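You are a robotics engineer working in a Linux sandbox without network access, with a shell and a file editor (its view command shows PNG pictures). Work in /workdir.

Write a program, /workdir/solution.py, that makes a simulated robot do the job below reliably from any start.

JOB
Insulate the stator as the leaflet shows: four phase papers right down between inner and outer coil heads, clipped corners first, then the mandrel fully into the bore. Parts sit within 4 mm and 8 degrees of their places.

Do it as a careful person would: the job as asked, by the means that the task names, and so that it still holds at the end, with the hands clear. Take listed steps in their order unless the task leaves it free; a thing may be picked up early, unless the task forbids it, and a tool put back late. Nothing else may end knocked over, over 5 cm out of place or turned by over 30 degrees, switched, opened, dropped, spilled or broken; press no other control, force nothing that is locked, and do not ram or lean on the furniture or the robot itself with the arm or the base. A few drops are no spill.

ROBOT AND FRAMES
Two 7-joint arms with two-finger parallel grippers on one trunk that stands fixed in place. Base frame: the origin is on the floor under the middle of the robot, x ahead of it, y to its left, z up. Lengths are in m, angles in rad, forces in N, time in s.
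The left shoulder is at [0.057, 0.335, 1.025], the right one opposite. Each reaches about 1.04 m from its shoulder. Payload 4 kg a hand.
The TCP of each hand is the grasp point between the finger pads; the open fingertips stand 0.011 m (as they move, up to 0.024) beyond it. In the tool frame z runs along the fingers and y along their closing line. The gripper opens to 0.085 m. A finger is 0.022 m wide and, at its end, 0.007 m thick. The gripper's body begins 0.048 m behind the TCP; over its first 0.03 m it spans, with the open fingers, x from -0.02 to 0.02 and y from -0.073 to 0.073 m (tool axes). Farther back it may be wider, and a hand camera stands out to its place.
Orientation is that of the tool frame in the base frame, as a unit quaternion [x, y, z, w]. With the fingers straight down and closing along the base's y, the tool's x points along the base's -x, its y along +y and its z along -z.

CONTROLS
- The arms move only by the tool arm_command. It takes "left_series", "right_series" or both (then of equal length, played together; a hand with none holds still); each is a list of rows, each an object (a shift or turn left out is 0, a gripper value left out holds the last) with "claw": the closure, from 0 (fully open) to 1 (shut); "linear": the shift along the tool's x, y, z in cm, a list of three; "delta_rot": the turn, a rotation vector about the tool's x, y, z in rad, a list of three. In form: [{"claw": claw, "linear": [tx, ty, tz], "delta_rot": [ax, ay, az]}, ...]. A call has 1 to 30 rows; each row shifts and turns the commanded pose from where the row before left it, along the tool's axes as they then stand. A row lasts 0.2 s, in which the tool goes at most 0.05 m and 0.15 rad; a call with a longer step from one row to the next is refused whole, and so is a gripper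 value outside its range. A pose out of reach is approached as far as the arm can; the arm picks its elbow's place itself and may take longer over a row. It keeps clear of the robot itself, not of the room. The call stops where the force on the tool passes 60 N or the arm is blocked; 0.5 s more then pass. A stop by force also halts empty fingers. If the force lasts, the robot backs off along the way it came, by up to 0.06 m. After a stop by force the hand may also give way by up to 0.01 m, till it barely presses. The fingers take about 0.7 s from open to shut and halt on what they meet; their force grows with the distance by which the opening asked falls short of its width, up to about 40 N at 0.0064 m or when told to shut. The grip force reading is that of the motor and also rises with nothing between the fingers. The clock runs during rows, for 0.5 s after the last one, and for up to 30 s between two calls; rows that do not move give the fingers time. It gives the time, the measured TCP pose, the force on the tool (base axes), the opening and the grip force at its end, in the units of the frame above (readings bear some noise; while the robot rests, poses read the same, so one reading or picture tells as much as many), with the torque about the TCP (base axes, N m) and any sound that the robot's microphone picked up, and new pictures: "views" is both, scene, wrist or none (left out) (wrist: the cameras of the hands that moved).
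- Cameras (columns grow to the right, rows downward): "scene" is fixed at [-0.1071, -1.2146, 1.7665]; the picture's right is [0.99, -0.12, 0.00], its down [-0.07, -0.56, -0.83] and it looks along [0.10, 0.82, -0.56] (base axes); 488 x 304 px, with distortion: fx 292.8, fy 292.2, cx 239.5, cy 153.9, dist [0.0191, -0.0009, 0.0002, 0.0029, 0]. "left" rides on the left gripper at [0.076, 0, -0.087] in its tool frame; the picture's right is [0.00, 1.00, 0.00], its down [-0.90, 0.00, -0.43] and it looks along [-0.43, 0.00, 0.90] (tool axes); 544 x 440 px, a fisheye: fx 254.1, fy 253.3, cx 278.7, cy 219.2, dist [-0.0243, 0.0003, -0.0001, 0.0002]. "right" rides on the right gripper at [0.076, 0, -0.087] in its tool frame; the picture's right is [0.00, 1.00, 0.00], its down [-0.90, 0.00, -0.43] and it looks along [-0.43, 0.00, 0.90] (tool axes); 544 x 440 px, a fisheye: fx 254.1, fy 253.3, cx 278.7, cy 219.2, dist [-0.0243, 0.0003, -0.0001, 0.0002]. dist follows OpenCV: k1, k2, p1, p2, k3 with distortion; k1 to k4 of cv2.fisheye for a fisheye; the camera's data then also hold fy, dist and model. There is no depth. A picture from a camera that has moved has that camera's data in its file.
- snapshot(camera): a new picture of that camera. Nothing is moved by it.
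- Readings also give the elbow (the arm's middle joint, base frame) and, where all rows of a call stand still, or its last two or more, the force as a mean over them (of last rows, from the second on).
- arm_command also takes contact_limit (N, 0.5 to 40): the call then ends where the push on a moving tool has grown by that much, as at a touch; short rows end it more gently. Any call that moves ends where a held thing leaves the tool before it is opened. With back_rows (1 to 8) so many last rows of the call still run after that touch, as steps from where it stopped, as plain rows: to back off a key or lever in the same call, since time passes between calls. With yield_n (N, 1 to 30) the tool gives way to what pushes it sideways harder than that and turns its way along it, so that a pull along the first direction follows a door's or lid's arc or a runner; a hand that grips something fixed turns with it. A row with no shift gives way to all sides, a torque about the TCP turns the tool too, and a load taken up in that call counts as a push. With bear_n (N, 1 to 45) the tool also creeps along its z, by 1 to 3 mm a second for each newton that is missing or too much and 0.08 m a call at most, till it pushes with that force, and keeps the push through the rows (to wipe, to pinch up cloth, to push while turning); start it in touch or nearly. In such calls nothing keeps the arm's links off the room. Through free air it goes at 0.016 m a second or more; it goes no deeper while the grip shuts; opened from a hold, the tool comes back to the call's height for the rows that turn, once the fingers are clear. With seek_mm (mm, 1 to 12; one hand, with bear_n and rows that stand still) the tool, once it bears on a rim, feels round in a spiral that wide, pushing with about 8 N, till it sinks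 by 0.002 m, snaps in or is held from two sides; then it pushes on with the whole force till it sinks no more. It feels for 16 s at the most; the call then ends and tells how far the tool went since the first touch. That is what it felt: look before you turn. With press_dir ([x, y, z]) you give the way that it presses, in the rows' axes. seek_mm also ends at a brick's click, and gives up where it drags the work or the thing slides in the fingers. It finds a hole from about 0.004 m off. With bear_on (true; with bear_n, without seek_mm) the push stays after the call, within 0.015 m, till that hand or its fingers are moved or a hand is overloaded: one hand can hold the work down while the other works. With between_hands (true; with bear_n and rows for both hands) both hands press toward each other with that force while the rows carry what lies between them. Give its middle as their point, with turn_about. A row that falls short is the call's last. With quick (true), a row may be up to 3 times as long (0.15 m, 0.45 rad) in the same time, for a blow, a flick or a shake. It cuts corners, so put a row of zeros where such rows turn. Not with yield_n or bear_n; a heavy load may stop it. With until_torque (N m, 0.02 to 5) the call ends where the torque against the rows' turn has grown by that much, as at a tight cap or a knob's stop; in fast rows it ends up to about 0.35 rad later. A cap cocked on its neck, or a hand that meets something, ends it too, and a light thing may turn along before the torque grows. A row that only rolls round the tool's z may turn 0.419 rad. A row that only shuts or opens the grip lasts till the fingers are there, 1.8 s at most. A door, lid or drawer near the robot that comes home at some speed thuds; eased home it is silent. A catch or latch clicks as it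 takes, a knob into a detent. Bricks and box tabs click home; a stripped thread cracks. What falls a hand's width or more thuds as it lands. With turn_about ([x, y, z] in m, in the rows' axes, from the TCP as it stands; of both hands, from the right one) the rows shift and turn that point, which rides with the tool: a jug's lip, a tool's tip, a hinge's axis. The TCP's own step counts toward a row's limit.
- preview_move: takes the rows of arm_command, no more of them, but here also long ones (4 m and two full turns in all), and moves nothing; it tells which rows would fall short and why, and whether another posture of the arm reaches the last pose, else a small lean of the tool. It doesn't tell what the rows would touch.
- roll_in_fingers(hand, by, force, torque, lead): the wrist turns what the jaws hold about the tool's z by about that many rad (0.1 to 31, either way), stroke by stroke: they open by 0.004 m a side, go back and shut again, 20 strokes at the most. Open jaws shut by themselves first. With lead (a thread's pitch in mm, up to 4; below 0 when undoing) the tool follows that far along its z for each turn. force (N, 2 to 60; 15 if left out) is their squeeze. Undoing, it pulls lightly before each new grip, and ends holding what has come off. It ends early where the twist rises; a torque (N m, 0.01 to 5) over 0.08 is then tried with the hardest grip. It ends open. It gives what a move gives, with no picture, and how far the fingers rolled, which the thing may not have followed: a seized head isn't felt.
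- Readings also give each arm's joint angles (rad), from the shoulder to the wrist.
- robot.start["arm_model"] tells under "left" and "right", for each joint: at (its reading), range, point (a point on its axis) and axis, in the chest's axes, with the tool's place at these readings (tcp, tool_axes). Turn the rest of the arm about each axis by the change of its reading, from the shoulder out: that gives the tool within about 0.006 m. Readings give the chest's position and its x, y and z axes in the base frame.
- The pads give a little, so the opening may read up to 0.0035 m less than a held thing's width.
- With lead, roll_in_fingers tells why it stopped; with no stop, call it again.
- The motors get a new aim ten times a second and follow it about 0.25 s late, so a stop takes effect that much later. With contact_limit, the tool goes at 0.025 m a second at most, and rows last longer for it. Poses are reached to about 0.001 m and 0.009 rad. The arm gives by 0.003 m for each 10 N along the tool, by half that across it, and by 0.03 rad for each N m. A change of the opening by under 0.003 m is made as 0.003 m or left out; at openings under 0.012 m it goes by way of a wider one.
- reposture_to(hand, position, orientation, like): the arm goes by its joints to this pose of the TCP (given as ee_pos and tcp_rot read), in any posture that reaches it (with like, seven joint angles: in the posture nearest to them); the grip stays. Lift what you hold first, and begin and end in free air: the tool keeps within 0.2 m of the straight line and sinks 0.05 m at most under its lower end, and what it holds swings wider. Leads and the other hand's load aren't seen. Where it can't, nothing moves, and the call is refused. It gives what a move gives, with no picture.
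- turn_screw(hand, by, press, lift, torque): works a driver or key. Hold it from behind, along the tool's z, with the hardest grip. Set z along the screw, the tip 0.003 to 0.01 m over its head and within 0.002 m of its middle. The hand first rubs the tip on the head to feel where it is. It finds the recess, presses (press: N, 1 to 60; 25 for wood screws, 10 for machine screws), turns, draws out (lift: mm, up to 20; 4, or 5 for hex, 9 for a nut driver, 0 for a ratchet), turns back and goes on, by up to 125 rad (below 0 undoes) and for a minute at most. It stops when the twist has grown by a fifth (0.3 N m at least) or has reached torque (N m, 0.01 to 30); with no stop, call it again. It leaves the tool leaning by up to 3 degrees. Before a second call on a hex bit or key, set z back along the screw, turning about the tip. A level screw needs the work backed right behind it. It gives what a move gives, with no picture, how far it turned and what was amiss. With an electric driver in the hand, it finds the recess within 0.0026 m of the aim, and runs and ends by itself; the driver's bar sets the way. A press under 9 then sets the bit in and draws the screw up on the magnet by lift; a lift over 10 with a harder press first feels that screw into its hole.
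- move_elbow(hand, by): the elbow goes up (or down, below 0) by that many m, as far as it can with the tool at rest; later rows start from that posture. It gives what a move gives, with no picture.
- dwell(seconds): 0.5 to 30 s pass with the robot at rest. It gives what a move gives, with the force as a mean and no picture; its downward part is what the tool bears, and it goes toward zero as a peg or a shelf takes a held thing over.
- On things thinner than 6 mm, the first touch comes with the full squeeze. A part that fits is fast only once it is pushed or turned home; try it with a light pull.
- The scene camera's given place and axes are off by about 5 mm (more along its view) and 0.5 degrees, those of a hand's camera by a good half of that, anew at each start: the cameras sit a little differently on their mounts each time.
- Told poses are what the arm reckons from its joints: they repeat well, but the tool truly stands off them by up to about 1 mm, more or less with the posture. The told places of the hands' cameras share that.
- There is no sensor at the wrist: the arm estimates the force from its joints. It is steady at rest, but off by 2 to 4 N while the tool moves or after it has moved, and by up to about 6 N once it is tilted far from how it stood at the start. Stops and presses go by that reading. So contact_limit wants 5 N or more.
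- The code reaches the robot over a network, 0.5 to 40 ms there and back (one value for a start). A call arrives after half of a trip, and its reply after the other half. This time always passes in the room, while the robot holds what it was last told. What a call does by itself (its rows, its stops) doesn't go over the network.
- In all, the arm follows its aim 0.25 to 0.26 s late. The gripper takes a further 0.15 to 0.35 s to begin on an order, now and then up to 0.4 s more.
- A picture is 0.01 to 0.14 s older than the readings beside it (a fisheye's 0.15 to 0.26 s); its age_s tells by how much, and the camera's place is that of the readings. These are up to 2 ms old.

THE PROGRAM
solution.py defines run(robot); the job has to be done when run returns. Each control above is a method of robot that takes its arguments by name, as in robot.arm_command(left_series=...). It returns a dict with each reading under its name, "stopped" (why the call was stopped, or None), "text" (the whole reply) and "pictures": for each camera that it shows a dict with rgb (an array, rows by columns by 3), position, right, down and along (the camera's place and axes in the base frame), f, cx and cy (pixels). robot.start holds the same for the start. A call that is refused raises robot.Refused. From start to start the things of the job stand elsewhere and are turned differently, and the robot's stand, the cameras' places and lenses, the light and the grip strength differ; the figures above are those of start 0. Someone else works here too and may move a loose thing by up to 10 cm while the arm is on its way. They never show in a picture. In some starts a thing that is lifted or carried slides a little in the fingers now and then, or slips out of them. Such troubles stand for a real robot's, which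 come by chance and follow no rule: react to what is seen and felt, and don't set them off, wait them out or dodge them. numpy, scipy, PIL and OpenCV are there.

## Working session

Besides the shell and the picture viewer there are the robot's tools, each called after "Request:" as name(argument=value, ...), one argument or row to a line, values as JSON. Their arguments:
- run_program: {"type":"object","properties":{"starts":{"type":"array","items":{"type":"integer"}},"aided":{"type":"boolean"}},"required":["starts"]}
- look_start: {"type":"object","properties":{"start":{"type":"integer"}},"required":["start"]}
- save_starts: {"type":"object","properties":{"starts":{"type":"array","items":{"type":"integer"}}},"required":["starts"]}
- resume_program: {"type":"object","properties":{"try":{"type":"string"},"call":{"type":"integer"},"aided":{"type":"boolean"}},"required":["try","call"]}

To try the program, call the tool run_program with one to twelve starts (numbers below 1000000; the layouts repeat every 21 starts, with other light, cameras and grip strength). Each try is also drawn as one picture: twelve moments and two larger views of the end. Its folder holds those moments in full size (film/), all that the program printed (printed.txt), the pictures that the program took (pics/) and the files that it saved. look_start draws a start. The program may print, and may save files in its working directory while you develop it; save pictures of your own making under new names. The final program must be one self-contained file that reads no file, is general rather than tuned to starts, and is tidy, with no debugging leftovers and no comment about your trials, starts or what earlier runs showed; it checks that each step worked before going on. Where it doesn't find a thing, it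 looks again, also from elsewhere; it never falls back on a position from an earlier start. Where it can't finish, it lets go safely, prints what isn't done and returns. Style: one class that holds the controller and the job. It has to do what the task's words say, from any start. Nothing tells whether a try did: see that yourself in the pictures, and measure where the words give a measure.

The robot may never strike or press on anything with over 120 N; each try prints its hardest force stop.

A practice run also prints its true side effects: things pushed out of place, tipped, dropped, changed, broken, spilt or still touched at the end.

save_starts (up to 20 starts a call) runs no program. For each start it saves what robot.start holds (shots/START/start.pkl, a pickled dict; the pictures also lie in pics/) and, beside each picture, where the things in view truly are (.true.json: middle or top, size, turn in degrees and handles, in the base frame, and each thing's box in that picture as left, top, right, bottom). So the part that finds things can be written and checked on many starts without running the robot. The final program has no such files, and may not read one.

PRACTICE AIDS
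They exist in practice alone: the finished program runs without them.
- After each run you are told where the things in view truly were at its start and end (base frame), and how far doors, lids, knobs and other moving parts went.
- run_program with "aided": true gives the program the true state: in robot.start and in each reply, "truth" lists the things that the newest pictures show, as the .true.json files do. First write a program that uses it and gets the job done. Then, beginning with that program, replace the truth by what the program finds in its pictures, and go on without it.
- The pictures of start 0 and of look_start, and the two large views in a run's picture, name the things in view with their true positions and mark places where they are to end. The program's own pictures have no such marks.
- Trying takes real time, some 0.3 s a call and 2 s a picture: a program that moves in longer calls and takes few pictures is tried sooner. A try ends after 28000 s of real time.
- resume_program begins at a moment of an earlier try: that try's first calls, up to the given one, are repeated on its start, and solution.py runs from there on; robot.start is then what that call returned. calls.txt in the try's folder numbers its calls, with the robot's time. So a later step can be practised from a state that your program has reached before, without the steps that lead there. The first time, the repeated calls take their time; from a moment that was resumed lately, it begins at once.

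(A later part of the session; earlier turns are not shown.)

```bash
cd /workdir && ls && ls dev src && cat build.sh && cat dev/ed.py && cat src/a_head.py
```

```text
__pycache__
build.sh
dev
pics
runs
shots
solution.py
src
start0
dev:
ba.py
base.py
bore.pkl
cases.pkl
clean_042.py
col.py
drops.pkl
e0.npy
e1.py
e10.py
e11.py
e12.py
e13.py
e14.py
e15.py
e16.py
e17.py
e18.py
e19.py
e2.py
e3.py
e4.py
e5.py
e6.py
e7.py
e8.py
e9.py
ed.py
ev.py
evs.sh
gap.pkl
holder.pkl
ingap.pkl
j.py
layouts.pkl
lg.sh
lib.py
mont.py
rect.py
sfit.py
show.py
slid.py
slides.sh
src_v1
src_v2
src_v3
src_v4
src_v5
src_v6
t1.py
t10.py
t11.py
t12.py
t13.py
t14.py
t15.py
t16.py
t17.py
t18.py
t19.py
t2.py
t20.py
t21.py
t22.py
t23.py
t24.py
t25.py
t26.py
t27.py
t28.py
t29.py
t3.py
t30.py
t31.py
t32.py
t4.py
t5.py
t6.py
t7.py
t8.py
t9.py
tri.py
where.py
wrap.py
x_arch.py
x_deep.py
x_drop.py
x_edge.py
x_fric.py
x_lay.py
x_mdrop.py
x_off.py
x_par.py
x_post.py
x_res.py
x_scoop.py
x_stray.py

src:
a_head.py
b_motion.py
c_vision.py
d_job.py
#!/bin/sh
# build.sh [dev [extra]] : join the parts into solution.py
cd /workdir; cat src/a_head.py src/b_motion.py src/c_vision.py src/d_job.py > solution.py
[ "$1" = dev ] && cat dev/wrap.py $2 >> solution.py
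python3 -m py_compile solution.py; python3 -m pyflakes solution.py 2>/dev/null; wc -l solution.py
A,B,C,D=('/workdir/src/%s.py'%n for n in ('a_head','b_motion','c_vision','d_job')); W='/workdir/dev/wrap.py'
def sub(path, old, new):
    s=open(path).read(); assert s.count(old)==1,(path,old,s.count(old)); open(path,'w').write(s.replace(old,new))
def method(path, name, new):
    """replace one method (up to the next def / section line) by new text"""
    import re
    s=open(path).read(); i=s.index('    def %s('%name)
    m=re.search(r'\n(    def |    @|    # -----|\n\ndef )',s[i:]); k=i+m.start()+1 if m else len(s)
    if m and m.group(1).startswith('\n'): new=new.rstrip('\n')+'\n'
    elif new: new=new.rstrip('\n')+'\n\n'
    open(path,'w').write(s[:i]+new+s[k:])
"""Insulate a stator: four phase papers between the coil heads, then the mandrel into the bore.

Poses are 4 x 4 matrices in the base frame. A paper's frame lies at its centre of curvature, level
with its lower edge, with x through its middle. The mandrel's frame lies in the middle of its foot.
The stator's frame lies on the floor under its axis, with x through the gap opposite a clamp.
"""
import contextlib
import itertools
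from types import SimpleNamespace

import cv2
import numpy as np
from numpy.linalg import inv, norm
from scipy.ndimage import gaussian_filter1d
from scipy.spatial.transform import Rotation

HANDS = ("left", "right")
OTHER = {"left": "right", "right": "left"}
UP = np.array([0.0, 0.0, 1.0])

# The arm and the hand.
UPPER_ARM, FOREARM, WRIST_TO_TCP = 0.421, 0.314, 0.3095
REACH = 0.722
EASY_JOINTS = [0.0, 0.0, 0.0, 1.6, 0.0, 1.5]
FINGER_WIDTH, FINGER_TIP = 0.022, 0.0236
CAMERA = np.array([0.076, 0.0, -0.087])
HAND_BALLS = np.array([[0, 0, 0.005, 0.02], [0, 0.025, -0.045, 0.03], [0, -0.025, -0.045, 0.03],
                       [0, 0, -0.09, 0.048], [0, 0, -0.14, 0.05], [0, 0, -0.2, 0.05],
                       [0.085, 0, -0.1, 0.025], [-0.055, 0, -0.105, 0.028]])
FINGER_BALLS = ((0, 0, 0), (0.007, 0, 0), (0.008, 0.01, 0), (0.01, 0.022, 0), (0.01, 0.036, 0.003),
                (0.027, 0.051, 0.007), (0.042, 0.072, 0.008), (0.055, 0.095, 0.009))
PINCH_WIDTH, PINCH_DEPTH, HOVER = 0.02, 0.021, 0.03
SCOOP_DEPTH, SCOOP_PRESS = 0.011, 0.002

# The parts: heights above the floor, radii and sizes.
BENCH, PLATE_TOP, CLAMP_TOP, CORE_TOP, COIL_TOP = 0.74, 0.752, 0.775, 0.846, 0.866
PLATE_RADIUS, CORE_RADIUS, BORE_RADIUS = 0.097, 0.066, 0.040
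BENCH_EDGE, LEAFLET_FOOT = -0.23, 0.16
PAPER_RADIUS, PAPER_HEIGHT, PAPER_SPAN, PAPER_CLIP = 0.05, 0.036, np.radians(30), 0.006
PAPER_MIDDLE = np.array([[1, 0, 0, 0.0467], [0, 1, 0, 0], [0, 0, 1, PAPER_HEIGHT / 2], [0, 0, 0, 1]])
HOLDER_TOP, RIB_TOP, HOLDER_HALF = 0.752, 0.764, (0.082, 0.04)
HOLDER_SLOTS = -0.1055 + 0.04 * np.arange(4)
MANDREL_STEPS = ((0.039, 0.0, 0.05), (0.046, 0.05, 0.063), (0.0215, 0.063, 0.107))
MANDREL_SEAT, MANDREL_KNOB = COIL_TOP - 0.05, 0.091
# The near gap comes first: it is the hardest to serve with a paper that has been taken up from the bench.
GAPS = {"near": np.pi, "right": -np.pi / 2, "far": 0.0, "left": np.pi / 2}
# What it is worth, in units of the arm's strain, not to lay a fallen paper down for a second grip.
REGRIP_COST = 12

# Mixes of red, green and blue in which a part stands out from what lies behind it.
PAPER_MIX, WOOD_MIX, CREAM_MIX = (-0.55, 0, 1), (1, -0.5, -0.5), (0, 1, -0.7)
GREY_MIX, COPPER_MIX, YELLOW_MIX = (1 / 3, 1 / 3, 1 / 3), (1, -1, 0), (0, 1, -1)


class StatorJob:
    """The controller of both arms and the job itself."""

    def __init__(self, robot):
        self.robot = robot
        self.state = robot.start
        self.aim = {hand: self.pose(hand) for hand in HANDS}
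        chest = np.array(self.state["chest position"])
        self.shoulder = {hand: chest + self.state["arm_model"][hand]["point"][1] for hand in HANDS}
        self.active = None
        self.parked = set()
        # What is believed of the stator (x, y, yaw) and of both cameras' mounts, and how firmly.
        self.belief = np.zeros(15)
        self.firmness = np.diag(np.r_[1, 1, 1, np.tile([0.002] * 3 + [0.005] * 3, 2)] ** -2.0)
        # The colour of the stator's grey plate in each camera that has been calibrated.
        self.grey = {}
        self.holder = None
        self.mandrel = None
        # Standing papers' poses, the places where one was seen but none stood, and those where one may lie.
        self.papers = []
        self.mistaken = []
        self.strays = []
        # The places and directions from which the fingers came at a fallen paper in vain.
        self.misses = []
        self.taken_at = None
        self.todo = list(GAPS) + ["mandrel"]

    # ---------------------------------------------------------------- geometry

    @staticmethod
    def frame(shift=(0, 0, 0), turn=(0, 0, 0)):
        """The pose with this position and rotation vector."""
        pose = np.eye(4)
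        pose[:3, :3] = cv2.Rodrigues(np.array(turn, float))[0]
        pose[:3, 3] = shift
        return pose

    @classmethod
    def upright(cls, x, y, z, yaw=0.0):
        return cls.frame((x, y, z), (0, 0, yaw))

    @classmethod
    def raised(cls, pose, height):
        return cls.frame(height * UP) @ pose

    @classmethod
    def fingers_down(cls, heading, lean=0.0):
        """Tool axes with the camera looking toward heading and the wrist leaning that way."""
        return cls.frame(turn=heading * UP) @ cls.frame(turn=(0, np.pi + lean, 0))

    @staticmethod
    def placed(pose, points):
        return np.asarray(points, float) @ pose[:3, :3].T + pose[:3, 3]

    @staticmethod
    def polar(radius, angle, z):
        return np.stack(np.broadcast_arrays(radius * np.cos(angle), radius * np.sin(angle), z), -1)

    @staticmethod
    def turn_of(pose):
        return Rotation.from_matrix(pose[:3, :3]).as_rotvec()

    @classmethod
    def apart(cls, first, second):
        """The distance and the angle between two poses."""
        step = inv(first) @ second
        return norm(step[:3, 3]), norm(cls.turn_of(step))

    @classmethod
    def between(cls, first, second, share):
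        step = inv(first) @ second
        return first @ cls.frame(share * step[:3, 3], share * cls.turn_of(step))

    def lying(self, place, yaw):
        """A paper that lies hollow side up at this place, its upper edge toward yaw."""
        middle = self.upright(*place[:2], self.relief(place[None], 0)[0] + 0.004, yaw)
        return middle @ self.frame(turn=(0, np.pi / 2, 0)) @ inv(PAPER_MIDDLE)

    def toppled(self, place, yaw):
        """A mandrel that lies on the rims of its foot and its collar at this place, its knob toward yaw."""
        return self.upright(*place[:2], BENCH + 0.043, yaw) @ self.frame(turn=(0, 1.36, 0)) @ self.frame(-0.045 * UP)

    @property
    def stator(self):
        return self.upright(*self.belief[:2], 0, self.belief[2])

    @property
    def bore(self):
        """The pose in which the mandrel is to end."""
        return self.upright(*self.belief[:2], MANDREL_SEAT)

    def seat(self, gap):
        """The pose in which a paper is to end."""
        return self.stator @ self.upright(0, 0, CORE_TOP, GAPS[gap])
```

```bash
cd /workdir && cat src/d_job.py
```

```text
    # ---------------------------------------------------------------- searching

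    def nearer_hand(self, point):
        return min(HANDS, key=lambda hand: norm(self.shoulder[hand][:2] - point[:2]))

    def overviews(self, hand, hint=None):
        """Pictures of the bench from ever new places, beginning with the hinted one."""
        across = self.homeward(hand, self.belief) + np.pi / 2
        places = [np.r_[self.belief[:2], BENCH] + self.polar(0.22, across + turn, 0)
                  for turn in (np.pi, 0, -np.pi / 2)]
        if hint is not None:
            places = [np.r_[hint[:2, 3], BENCH]] + sorted(places, key=lambda at: norm(at[:2] - hint[:2, 3]))
        for place in places:
            yield self.look_at(hand, place, 0.33)

    def find_stator(self):
        """Find the stator, and with it first hints of where the holder and the mandrel stand."""
        def searching():
            views = [self.view_of(hand, self.robot.start["pictures"][hand]) for hand in HANDS]
            for hand in HANDS:
                self.park(hand)
            yield views
            for x, y in ((0.62, 0.1), (0.6, -0.3), (0.55, 0.5), (0.35, -0.7), (0.35, 0.7)):
                target = np.array([x, y, BENCH])
                yield [self.look_at(self.nearer_hand(target), target, 0.42)]

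        for views in searching():
            score, stator = max((self.spot_stator(view, (0.5, 0), 0.8) for view in views), key=lambda s: s[0])
            if score < 0.3:
                continue
            self.belief[:2] = stator[:2, 3]
            for view in views:
                self.spot_papers(view)
            self.mandrel = next((pose for pose in map(self.spot_mandrel, views) if pose is not None), None)
            middle = stator if self.holder is None else (stator + self.holder) / 2
            if self.survey(self.nearer_hand(middle[:3, 3])):
                self.papers = []
                return
        raise RuntimeError("the stator was not found")

    def survey(self, hand):
        """Look at the stator from three sides, which also calibrates this hand's camera."""
        sightings = []
        for turn in (-1.1, 0.0, 1.1):
            view = self.look_at(hand, np.r_[self.belief[:2], COIL_TOP], 0.21, turn)
            score, centre = self.spot_stator(view, self.belief, 0.14, 0.002)
            if score > 0.5:
                sightings.append((view, centre))
                if not self.grey:
                    self.belief[:2] = np.mean([centre[:2, 3] for _, centre in sightings], 0)
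        if sightings and not self.grey:
            self.belief[2] = self.stator_yaw(sightings)
        views = [view for view, centre in sightings if self.measure_stator(view, centre)]
        if views:
            plate = self.placed(self.stator, self.stator_marks((inv(self.stator) @ views[0].eye)[:3, 3])[0][4])
            self.grey[hand] = np.median(self.sample(views[0].rgb, self.project(views[0], plate[None]))[0], 0)
        return views

    def prepare(self, hand, width):
        """Make a hand ready to grip: its camera calibrated, the other hand away, its fingers open."""
        if hand not in self.grey:
            self.survey(hand)
        self.use(hand)
        self.open_to(hand, width)

    def both_views(self, hand):
        """Pictures of the stator from the working hand and from the watching one."""
        views = [self.look(side) for side in (hand, OTHER[hand])]
        for view in views:
            self.measure_stator(view)
        return views

    def inspections(self):
        """Ever more pictures of the stator's top: from where both hands stand, then slanting ones."""
        views = [] if self.parked else self.both_views(self.active)
        yield views
        for turn in (0.9, -0.9, 0.0):
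            aside = self.polar(0.06, self.homeward(self.active, self.belief) + turn, 0)
            views.append(self.look_at(self.active, np.r_[self.belief[:2], COIL_TOP] + aside, 0.21, turn, 0.5))
            self.measure_stator(views[-1])
            yield views

    def find_papers(self):
        """Find the papers that still stand in the holder; where none does, the places where others may lie."""
        views = []
        for view in self.overviews(self.active, self.holder):
            self.spot_papers(view)
            if len(self.papers) >= len(self.todo) - 1:
                return
            views.append(view)
        if not self.papers:
            sightings = [sighting for view in views for sighting in self.spot_strays(view, self.belief, 0.45)]
            for _, place in sorted(sightings, key=lambda sighting: -sighting[0]):
                if all(norm(place - other) > 0.04 for other in self.strays):
                    self.strays.append(place)

    def find_stray(self):
        """Look from two sides at each place where a paper may lie; give the first paper's pose, or None."""
        while self.strays:
            hand = min(self.grey, key=lambda hand: norm(self.shoulder[hand] - self.strays[0]))
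            views = [self.look_at(hand, self.strays[0], 0.19, turn, 0.5) for turn in (-1.0, 1.0)]
            sightings = [sighting for view in views for sighting in self.spot_strays(view, self.strays[0], 0.05)[:1]]
            if sightings:
                self.holder = next((pose for pose in map(self.spot_holder, views) if pose is not None), self.holder)
                score, self.strays[0] = max(sightings, key=lambda sighting: sighting[0])
                paper = self.match_stray(views, self.strays[0])
                if paper is not None:
                    return paper
                if score > 0.8:
                    self.nudge(self.lying(self.strays[0], 0))
                    return None
            self.strays.pop(0)
        return None

    def find_mandrel(self):
        for view in self.overviews(self.active, self.mandrel):
            mandrel = self.spot_mandrel(view)
            if mandrel is not None:
                return mandrel
        raise RuntimeError("the mandrel was not found")

    # ---------------------------------------------------------------- the papers

    def paper_grip(self, side, lean, along, depth):
        """The tool's pose in a paper's frame: a leaning pinch of its upper edge, so far along to one side."""
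        before = min(FINGER_WIDTH * np.cos(lean), depth / np.tan(lean))
        after = min(depth * np.tan(lean), (PAPER_SPAN - along) * PAPER_RADIUS)
        angle = side * (along + (after - before) / 2 / PAPER_RADIUS)
        heading = angle + side * np.pi / 2
        radius = PAPER_RADIUS - (before + after) ** 2 / (16 * PAPER_RADIUS)
        corner = self.polar(radius, angle, PAPER_HEIGHT - depth) + self.polar((before - after) / 2, heading, 0)
        return self.frame(corner) @ self.fingers_down(heading, lean) @ self.frame((FINGER_WIDTH / 2, 0, -FINGER_TIP))

    def grip_choices(self, paper):
        """Each hand with each grip, and a cost that favours a good view along the paper into the gap."""
        depth = min(PINCH_DEPTH, paper[2, 3] + PAPER_HEIGHT - self.surround(paper) - 0.002)
        for hand, side, lean, along in itertools.product(HANDS, (1, -1), range(5, 51, 5), (20, 10, 0)):
            cost = ((lean - 18) / 20) ** 2 + abs(10 - along) / 12 + 2 * (hand != self.active)
            yield cost, hand, self.paper_grip(side, np.radians(lean), np.radians(along), depth)

    def plan_paper(self, gap):
        """Choose the hand, paper and grip for this gap so that the other gaps can be served too."""
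        gaps = ([gap] + [other for other in self.todo if other in GAPS and other != gap])[:len(self.papers)]
        choices = list(self.grip_choices(self.papers[0]))
        pick = np.array([[cost + self.strain(hand, paper @ grip, 0.04)
                          + (self.crowding(paper @ grip) if self.surround(paper) < COIL_TOP else 0)
                          for cost, hand, grip in choices] for paper in self.papers])
        place = np.array([[self.strain(hand, self.seat(name) @ grip, 0.035) for _, hand, grip in choices]
                          for name in gaps])
        costs = pick[:, None] + place[None]
        best = costs.min(2)
        order = min(itertools.permutations(range(len(self.papers)), len(gaps)),
                    key=lambda papers: best[papers, range(len(gaps))].sum())
        if best[order[0], 0] >= 100:
            raise RuntimeError(f"no paper can be brought to the {gap} gap")
        _, hand, grip = choices[costs[order[0], 0].argmin()]
        return hand, order[0], grip

    def holds_paper(self, hand):
        return self.holds(hand, 0.0004, 0.006)

    def pinch(self, hand, paper, grip):
        """Lower the open fingers over a paper and shut them; tell whether they hold it."""
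        tool = paper @ grip
        if self.settle(hand, self.raised(tool, PINCH_DEPTH + 0.003)):
            if not self.move(hand, tool, 0.004, contact_limit=7):
                self.lift(hand, 0.002)
            if self.fingertip_height(self.pose(hand)) < paper[2, 3] + PAPER_HEIGHT - 0.007:
                self.open_to(hand, 0)
                if self.holds_paper(hand):
                    self.taken_at = self.pose(hand)
                    return True
        self.let_go(hand, PINCH_WIDTH)
        return False

    def take_paper(self, gap):
        """Pinch a standing paper for this gap; give the hand and its grip, or None."""
        hand, index, grip = self.plan_paper(gap)
        expected = self.papers.pop(index)
        self.prepare(hand, PINCH_WIDTH)
        if self.fly(hand, self.raised(expected @ grip, 0.04)):
            paper = self.match_standing(self.look(hand), expected)
            if paper is None:
                self.mistaken.append(expected @ PAPER_MIDDLE)
            elif self.pinch(hand, paper, grip):
                return hand, inv(paper) @ self.taken_at
        return None

    def rim_grips(self):
        """Ways to hold a paper by its faces: a frame on its rim (z inward, y off the face) and the tool in it."""
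        inset = SCOOP_DEPTH / 2
        spots = [(end * (PAPER_SPAN - inset / PAPER_RADIUS), z, end * np.pi / 2)
                 for end in (1, -1) for z in (0.008, 0.02, 0.034)]
        spots += [(angle, z, spin) for angle in (-0.3, 0, 0.3)
                  for z, spin in ((inset, 0), (PAPER_HEIGHT - inset, np.pi))]
        for (angle, z, spin), slant, roll in itertools.product(spots, (-0.7, -0.35, 0, 0.35, 0.7), (0, np.pi)):
            face = self.upright(*self.polar(PAPER_RADIUS, angle, z), angle) @ self.frame(turn=(spin, 0, 0))
            yield (face @ self.upright(0, 0, -inset, np.pi / 2),
                   self.frame((0, 0, SCOOP_DEPTH), (0, slant, 0))
                   @ self.upright(np.sign(slant) * FINGER_WIDTH / 2, 0, -FINGER_TIP, roll))

    def release_height(self, grip):
        """How far above its seat a paper is let go so that the fingers clear the coils and the next paper."""
        slope = -grip[2, 2] / max(norm(grip[:2, 2]), 0.01)
        return max(COIL_TOP - CORE_TOP, PAPER_HEIGHT - 0.018 * slope) + 0.002 - self.fingertip_height(grip)

    def serving_cost(self, hand, grip, gap):
        """How awkward it is to lower a paper into the gap with this grip; huge where it cannot be done."""
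        if self.release_height(grip) > 0.009:
            return 100.0
        return self.strain(hand, self.seat(gap) @ grip, 0.035) + 2 * (grip[2, 0] < 0)

    def scoop_grips(self, gap):
        """Each hand with each grip on the rim, and what it costs to serve the gap with it or to grip again."""
        return [(min(self.serving_cost(hand, rim @ hold, gap), REGRIP_COST), hand, rim, hold)
                for hand in HANDS for rim, hold in self.rim_grips()]

    def scoop(self, rim, hold, tip):
        """A cost and the tool's path as a finger slides under a rim and tips the paper so far, or None."""
        upper = np.sign(rim[2, 1])
        tipping, hinge = self.frame(turn=(upper * tip, 0, 0)), self.frame(0.025 * UP)
        on_pad = self.frame((0, upper * PINCH_WIDTH / 2, 0)) @ hold
        _, across, inward = (rim @ tipping)[:3, :3].T
        forward = self.polar(upper, np.arctan2(across[1], across[0]), 0)
        start = self.frame(-0.005 * forward) @ rim @ tipping @ on_pad
        if start[2, 2] > -0.5:
            return None
        lack = -SCOOP_PRESS - self.headroom(start)
        short = max(lack / max(-inward[2], 0.1), SCOOP_DEPTH - 0.012 / max(tip, 0.1), 0)
        # Only a finger's corner gets under a low rim of a paper that lies hollow side down.
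        if short > (0.007 if upper > 0 else 0.0055 if abs(hold[0, 2]) > 0.5 else 0.0035):
            return None
        start = self.frame(-short * inward) @ start
        under = self.frame((0.005 + min(short, 0.004)) * forward) @ start
        end = rim @ hinge @ tipping @ inv(hinge) @ on_pad
        end = self.raised(end, np.clip(-0.001 - self.headroom(end), 0, 0.004))
        approach = [start @ self.frame(-back * UP) for back in np.linspace(0.025, 0, 5)]
        if any(self.headroom(tool) < -SCOOP_PRESS - 0.0005 for tool in [end, under] + approach):
            return None
        wedge = ((np.arcsin(-inward[2]) - 0.85) / 0.1) ** 2
        cost = (tip / 0.4) ** 2 + (2 + wedge) * short / SCOOP_DEPTH + abs(hold[0, 2])
        return cost, [approach[0], start, under, end]

    def repeats(self, way):
        """How often a finger has come at the fallen paper from about this direction in vain."""
        return sum(way @ tried > 0.85 for _, tried in self.misses)

    def plan_scoop(self, paper, grips, tips):
        """The cheapest way to take up a fallen paper: its cost, the hand, the grip and the tool's path."""
        plans = [(100.0, None, None, None)]
        for (grip_cost, hand, rim, hold), tip in itertools.product(grips, tips):
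            if scoop := self.scoop(paper @ rim, hold, tip):
                cost, path = scoop
                cost += grip_cost + self.strain(hand, path[1], 0.1) + 8 * self.repeats(path[1][:3, 2])
                plans.append((cost, hand, rim @ hold, path))
        return min(plans, key=lambda plan: plan[0])

    def plan_nudge(self, paper):
        """The hand, and the poses between which its shut fingers push a paper toward more room."""
        middle = (paper @ PAPER_MIDDLE)[:3, 3]
        edges = self.placed(paper, self.paper_pieces()).reshape(-1, 4, 3)
        points = np.linspace(edges[:, 0], edges[:, 1], 8).reshape(-1, 3)
        plans = []
        for angle, aside in itertools.product(np.radians(np.arange(0, 360, 20)), (0, 0.014, -0.014)):
            lane = self.upright(*middle[:2], BENCH, angle) @ self.frame((0, aside, 0))
            way = lane[:3, 0]
            along, off, height = self.placed(inv(lane), points).T
            ahead = self.relief(middle + np.outer((0.025, 0.045, 0.065, 0.085), way), 0.02) - BENCH
            cost = 30 * np.sum(ahead > height.min() + 0.004) + 4 * way @ self.stator[:3, 0] + 200 * abs(aside)
            for hand, turn, lean, roll in itertools.product(HANDS, (-0.8, 0, 0.8), (0.1, 0.45, 0.8), (0, 1.5, -1.5)):
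< truncated lines 271-279 >
...elf.repeats(way) + 3 * lean + strain, hand, *ends))
        cost, *plan = min(plans, key=lambda plan: plan[0], default=(np.inf,))
        if cost > 200:
            raise RuntimeError("a fallen paper cannot be taken up")
        return plan

    def nudge(self, paper):
        """Push a paper that no finger can get under to another place."""
        hand, start, end = self.plan_nudge(paper)
        push = (end - start)[:3, 3]
        self.misses.append(((paper @ PAPER_MIDDLE)[:3, 3], push / norm(push)))
        self.prepare(hand, 0)
        if self.fly(hand, self.raised(start, 0.015)):
            self.move(hand, start, 0.003, contact_limit=8)
        if self.apart(self.pose(hand), start)[0] < 0.004 and self.move(hand, end, 0.004, contact_limit=8):
            self.strays[0] = self.strays[0] + 0.6 * push
        self.lift(hand, 0.04)

    def lay_down(self, hand, grip, gap):
        """Lay the held paper on the open bench, hollow side up and turned for a better grip on one of its ends."""
        grips = [choice for choice in self.scoop_grips(gap) if choice[0] < REGRIP_COST and abs(choice[2][2, 2]) < 0.5]
        places = self.placed(self.stator, [(-0.17, y, BENCH) for y in (-0.14, -0.07, 0, 0.07)])
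        places = [place for place in places[self.relief(places, 0.035) == BENCH]
                  if all(norm(place - other) > 0.07 for other in self.strays)]
        turns = np.radians(np.arange(0, 360, 20))
        plans = []
        for heading, lean, roll, place in itertools.product(turns, (0.5, 0.8), turns, places):
            tool = self.fingers_down(heading, lean) @ self.frame(turn=roll * UP)
            paper = tool @ inv(grip)
            if paper[2, 0] < -0.45:
                lowest = self.placed(paper, self.paper_pieces())[..., 2].min()
                tool = self.upright(*(place - (paper @ PAPER_MIDDLE)[:3, 3])[:2], BENCH + 0.005 - lowest) @ tool
                lack = max(0.003 - self.headroom(tool), 0)
                again = self.plan_scoop(self.lying(place, np.arctan2(paper[1, 2], paper[0, 2])), grips, [0.45])[0]
                plans.append((again + self.strain(hand, tool, 0.05) + 10 * paper[2, 0] + (lack / 0.005) ** 2,
                              place, self.raised(tool, lack)))
        if not plans:
            raise RuntimeError("there is no room to lay a paper down")
        _, place, tool = min(plans, key=lambda plan: plan[0])
        self.use(hand)
        arrived = self.fly(hand, tool, pace=0.03)
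        self.open_to(hand, PINCH_WIDTH)
        self.move(hand, self.aim[hand] @ self.frame(-0.03 * UP), 0.005)
        self.strays = [place] + self.strays if arrived else []

    def take_stray(self, gap):
        """Take up a fallen paper by its faces; give the hand and a grip that serves the gap, or None."""
        paper = self.find_stray()
        if paper is None:
            return None
        place = (paper @ PAPER_MIDDLE)[:3, 3]
        self.misses = [miss for miss in self.misses if norm(miss[0] - place) < 0.015]
        _, hand, grip, path = self.plan_scoop(paper, self.scoop_grips(gap), np.linspace(0, 1, 10))
        if hand is None or len(self.misses) > 2:
            self.nudge(paper)
            return None
        before, start, under, end = path
        self.prepare(hand, PINCH_WIDTH)
        if self.fly(hand, before) and self.settle(hand, before):
            self.move(hand, start, 0.003, contact_limit=8)
        if self.apart(self.pose(hand), start)[0] < 0.01:
            for tool in (under, end):
                self.move(hand, tool, 0.002, contact_limit=12)
            self.open_to(hand, 0)
            self.taken_at = self.pose(hand)
            self.lift(hand, 0.02, 0.005)
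        if not self.holds_paper(hand):
            self.let_go(hand, PINCH_WIDTH)
            self.misses.append((place, start[:3, 2]))
            return None
        self.strays.pop(0)
        self.misses = []
        if self.serving_cost(hand, grip, gap) < REGRIP_COST:
            return hand, grip
        self.lay_down(hand, grip, gap)
        return None

    def regard_held_paper(self, hand, grip):
        """Measure the paper, which may have slid in the fingers; give the true grip and the arm's drift."""
        views = self.both_views(hand)
        tool = self.frame(views[0].drift) @ views[0].tool
        paper = tool @ inv(grip)
        x, y, z = self.placed(grip, (0, 0, 0.017))
        pivot = paper @ self.upright(0, 0, z, np.arctan2(y, x))
        fit = max((self.match(views, PAPER_MIX, self.paper_pieces(), self.raised(paper, -slide), pivot,
                              (0.0007, 0.0015, 0.004, 0.08, 0.015, 0.08), (3, 2, 1))
                   for slide in (0, 0.008, 0.016)), key=lambda fit: fit.likeness)
        return (inv(fit.pose) @ tool if fit.likeness > 0.7 else grip), views[0].drift

    def aim_paper(self, hand, grip, gap, aside):
        """Line the held paper up above its gap; give the grip as measured and the tool's pose at the seat."""
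        for _ in range(3):
            grip, drift = self.regard_held_paper(hand, grip)
            goal = self.frame(-drift) @ self.seat(gap) @ self.frame((aside, 0, 0)) @ grip
            lined_up = norm(self.pose(hand)[:2, 3] - goal[:2, 3]) < 0.002
            hover = self.within_reach(hand, self.raised(goal, HOVER))
            if self.release_height(grip) > 0.015 or not self.settle(hand, hover):
                return grip, None
            if lined_up:
                break
        return grip, goal

    def insert_paper(self, hand, grip, gap):
        """Carry the held paper to its gap, lower it in and let go; lay it down if it does not go in as it is held."""
        self.lift(hand, 0.03, 0.006)
        if self.holds_paper(hand):
            self.fly(hand, self.within_reach(hand, self.raised(self.seat(gap) @ grip, HOVER + 0.015)), pace=0.03)
        if self.holds_paper(hand):
            self.watch(OTHER[hand])
        for aside in (0, 0, 0.0015, -0.0015, 0.003, -0.003):
            if self.holds_paper(hand):
                grip, goal = self.aim_paper(hand, grip, gap, aside)
            if not self.holds_paper(hand) or goal is None:
                break
            height = max(self.release_height(grip), 0)
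            self.move(hand, self.raised(goal, height), 0.002, contact_limit=6)
            if self.pose(hand)[2, 3] - goal[2, 3] < max(0.013, height + 0.002):
                self.let_go(hand, 0.013)
                break
            self.move(hand, self.raised(goal, HOVER), 0.005)
        if self.holds_paper(hand):
            self.lay_down(hand, grip, gap)
        else:
            self.open_to(hand, PINCH_WIDTH)
            self.strays = []

    def shift_paper(self, hand, grip, gap):
        """Slide a paper that stands right down in its gap along to its place."""
        self.settle(hand, self.raised(self.seat(gap) @ grip, 0.001))
        self.let_go(hand, 0.013)

    def faulty_gap(self, gaps):
        """Look until the papers of these gaps are seen right down; give a gap where that fails, or None.

        A paper that stands off its place in that gap is the next to be taken.
        """
        for views in self.inspections():
            papers = {gap: self.match_in_gap(views, gap) for gap in gaps}
            gaps = [gap for gap, paper in papers.items()
                    if paper is None or self.apart(paper @ PAPER_MIDDLE, self.seat(gap) @ PAPER_MIDDLE)[0] > 0.0022]
            if not gaps:
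                return None
        self.papers = [] if papers[gaps[0]] is None else [papers[gaps[0]]]
        return gaps[0]

    def insulate(self, gap):
        for _ in range(24):
            if not self.papers and not self.strays:
                self.find_papers()
                if not self.papers and not self.strays:
                    raise RuntimeError("no paper was found")
            standing = bool(self.papers)
            taken = self.take_paper(gap) if standing else self.take_stray(gap)
            if taken:
                hand, grip = taken
                in_gap = self.apart(self.taken_at, self.seat(gap) @ grip)[0] < 0.007
                (self.shift_paper if in_gap else self.insert_paper)(hand, grip, gap)
            if (taken or standing) and not self.faulty_gap([gap]):
                self.todo.remove(gap)
                return
        raise RuntimeError(f"no paper could be put into the {gap} gap")

    def review_papers(self):
        """Make sure that no paper was shifted by the work on the others."""
        for _ in range(6):
            gap = self.faulty_gap(GAPS)
            if gap is None:
                return
            self.todo.insert(0, gap)
            self.insulate(gap)
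        raise RuntimeError("the papers do not stay in their places")

    # ---------------------------------------------------------------- the mandrel

    def plan_mandrel(self, goal):
        """Choose the hand and the tool's poses, in the mandrel's frame, at its place and at the goal."""
        def awkwardness(hand, mandrel, grip):
            tool = mandrel @ grip
            slant = 30 * abs(tool[2, 1]) + 4 * (1 + tool[2, 2])
            crowding = 0 if self.in_bore(mandrel) else self.crowding(tool, 0, False)
            return self.strain(hand, tool, 0.08) + 0.1 * abs(self.posture(hand, tool)[2]) + slant + crowding

        plans = []
        leans = range(0, 46, 5) if self.in_bore(goal) else range(-40, 91, 10)
        for hand, lean in itertools.product(HANDS, np.radians(leans)):
            grips = [self.frame(MANDREL_KNOB * UP) @ self.fingers_down(heading, lean)
                     for heading in np.radians(range(0, 360, 10))]
            pick, place = ([awkwardness(hand, at, grip) for grip in grips] for at in (self.mandrel, goal))
            plans.append((min(pick) + min(place), hand, grips[np.argmin(pick)], grips[np.argmin(place)]))
        cost, *plan = min(plans, key=lambda plan: plan[0])
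        if cost >= 100:
            raise RuntimeError("the mandrel is out of reach")
        return plan

    @staticmethod
    def stands(mandrel):
        return mandrel[2, 2] > 0.5

    def holds_mandrel(self, hand):
        return self.holds(hand, 0.036, 0.048)

    def take_mandrel(self, goal):
        """Grip the mandrel by its knob; give the hand and the grip with which it gets to the goal, or None."""
        hand, pick, place = self.plan_mandrel(goal)
        self.prepare(hand, 0.085)
        mandrel = self.mandrel
        if not self.fly(hand, self.raised(mandrel @ pick, 0.055)):
            return None
        if self.stands(mandrel):
            mandrel = self.match_mandrel([self.look(hand)], [mandrel], mandrel, (0.004, 0.004, 0, 0, 0, 0))
        if mandrel is not None and self.apart(mandrel, self.mandrel)[0] < 0.015:
            self.settle(hand, self.raised(mandrel @ pick, 0.04))
            if self.move(hand, mandrel @ pick, 0.005, contact_limit=10):
                self.open_to(hand, 0)
                if self.holds_mandrel(hand):
                    self.taken_at = self.pose(hand)
                    return hand, place
            self.let_go(hand, 0.085)
        return None

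    def stand_mandrel_up(self):
        """Set the toppled mandrel on its foot where its knob lies."""
        goal = self.upright(*self.placed(self.mandrel, MANDREL_KNOB * UP)[:2], BENCH)
        taken = self.take_mandrel(goal)
        if taken:
            hand, grip = taken
            self.taken_at = goal @ grip
            self.put_back(hand)

    def insert_mandrel(self, hand, grip):
        """Lower the held mandrel into the bore until its collar rests, unless it is lost on the way."""
        hover = CORE_TOP + PAPER_HEIGHT + 0.01 - MANDREL_SEAT
        self.lift(hand, 0.02, 0.007)
        if self.holds_mandrel(hand):
            self.fly(hand, self.raised(self.bore @ grip, hover), level=0.995, pace=0.025)
        for aside in ((0, 0), (0, 0), (0.002, 0), (-0.002, 0), (0, 0.002), (0, -0.002)):
            if not self.holds_mandrel(hand):
                self.open_to(hand, 0.085)
                return
            view = self.look(hand)
            held = self.match_mandrel([view], [view.tool @ inv(grip)], view.tool,
                                      (0.003, 0.0005, 0.003, 0.005, 0.015, 0))
            if held is not None:
                grip = inv(held) @ view.tool
            goal = self.frame((*aside, 0)) @ self.bore @ grip
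            self.settle(hand, self.raised(goal, hover - 0.005))
            self.move(hand, self.raised(goal, -0.006), 0.004, contact_limit=14)
            if self.pose(hand)[2, 3] - goal[2, 3] < 0.007:
                self.let_go(hand, 0.06)
                return
            self.move(hand, self.raised(goal, hover), 0.01)
        raise RuntimeError("the mandrel does not go into the bore")

    @staticmethod
    def seated(mandrel):
        return mandrel is not None and mandrel[2, 3] < MANDREL_SEAT + 0.002

    def inspect_bore(self):
        """Look until the mandrel is seen fully in the bore; give its pose there, or None."""
        for views in self.inspections():
            mandrel = self.match_mandrel(views, [self.bore], self.bore, (0.0005, 0.0005, 0.01, 0, 0, 0))
            if self.seated(mandrel):
                break
        return mandrel

    def fit_mandrel(self):
        mandrel = None
        for _ in range(9):
            self.mandrel = self.find_mandrel() if mandrel is None else mandrel
            if not self.stands(self.mandrel):
                self.stand_mandrel_up()
                continue
            taken = self.take_mandrel(self.bore)
            if taken:
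                self.insert_mandrel(*taken)
            mandrel = self.inspect_bore() if taken else None
            if self.seated(mandrel):
                self.todo.remove("mandrel")
                return
        raise RuntimeError("the mandrel could not be put into the bore")

    # ---------------------------------------------------------------- the job

    def put_back(self, hand):
        """Set what the hand still holds down where it was taken."""
        if self.holds(hand, 0.0004, 0.08):
            self.fly(hand, self.raised(self.taken_at, 0.035), level=0.995, pace=0.025)
            self.move(hand, self.taken_at, 0.003, contact_limit=7)
            self.let_go(hand, self.state[hand + "_width"] + 0.02)

    def run(self):
        try:
            self.find_stator()
            for gap in GAPS:
                self.insulate(gap)
            self.review_papers()
            self.fit_mandrel()
        except (RuntimeError, ValueError, self.robot.Refused) as trouble:
            undone = [f"the paper of the {step} gap" if step in GAPS else f"the {step}" for step in self.todo]
            print(f"Stopped: {trouble}. Not put in: {', '.join(undone)}.")
        if self.active:
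            with contextlib.suppress(self.robot.Refused):
                self.use(self.active)
                self.put_back(self.active)
                self.park(self.active)


def run(robot):
    StatorJob(robot).run()
```

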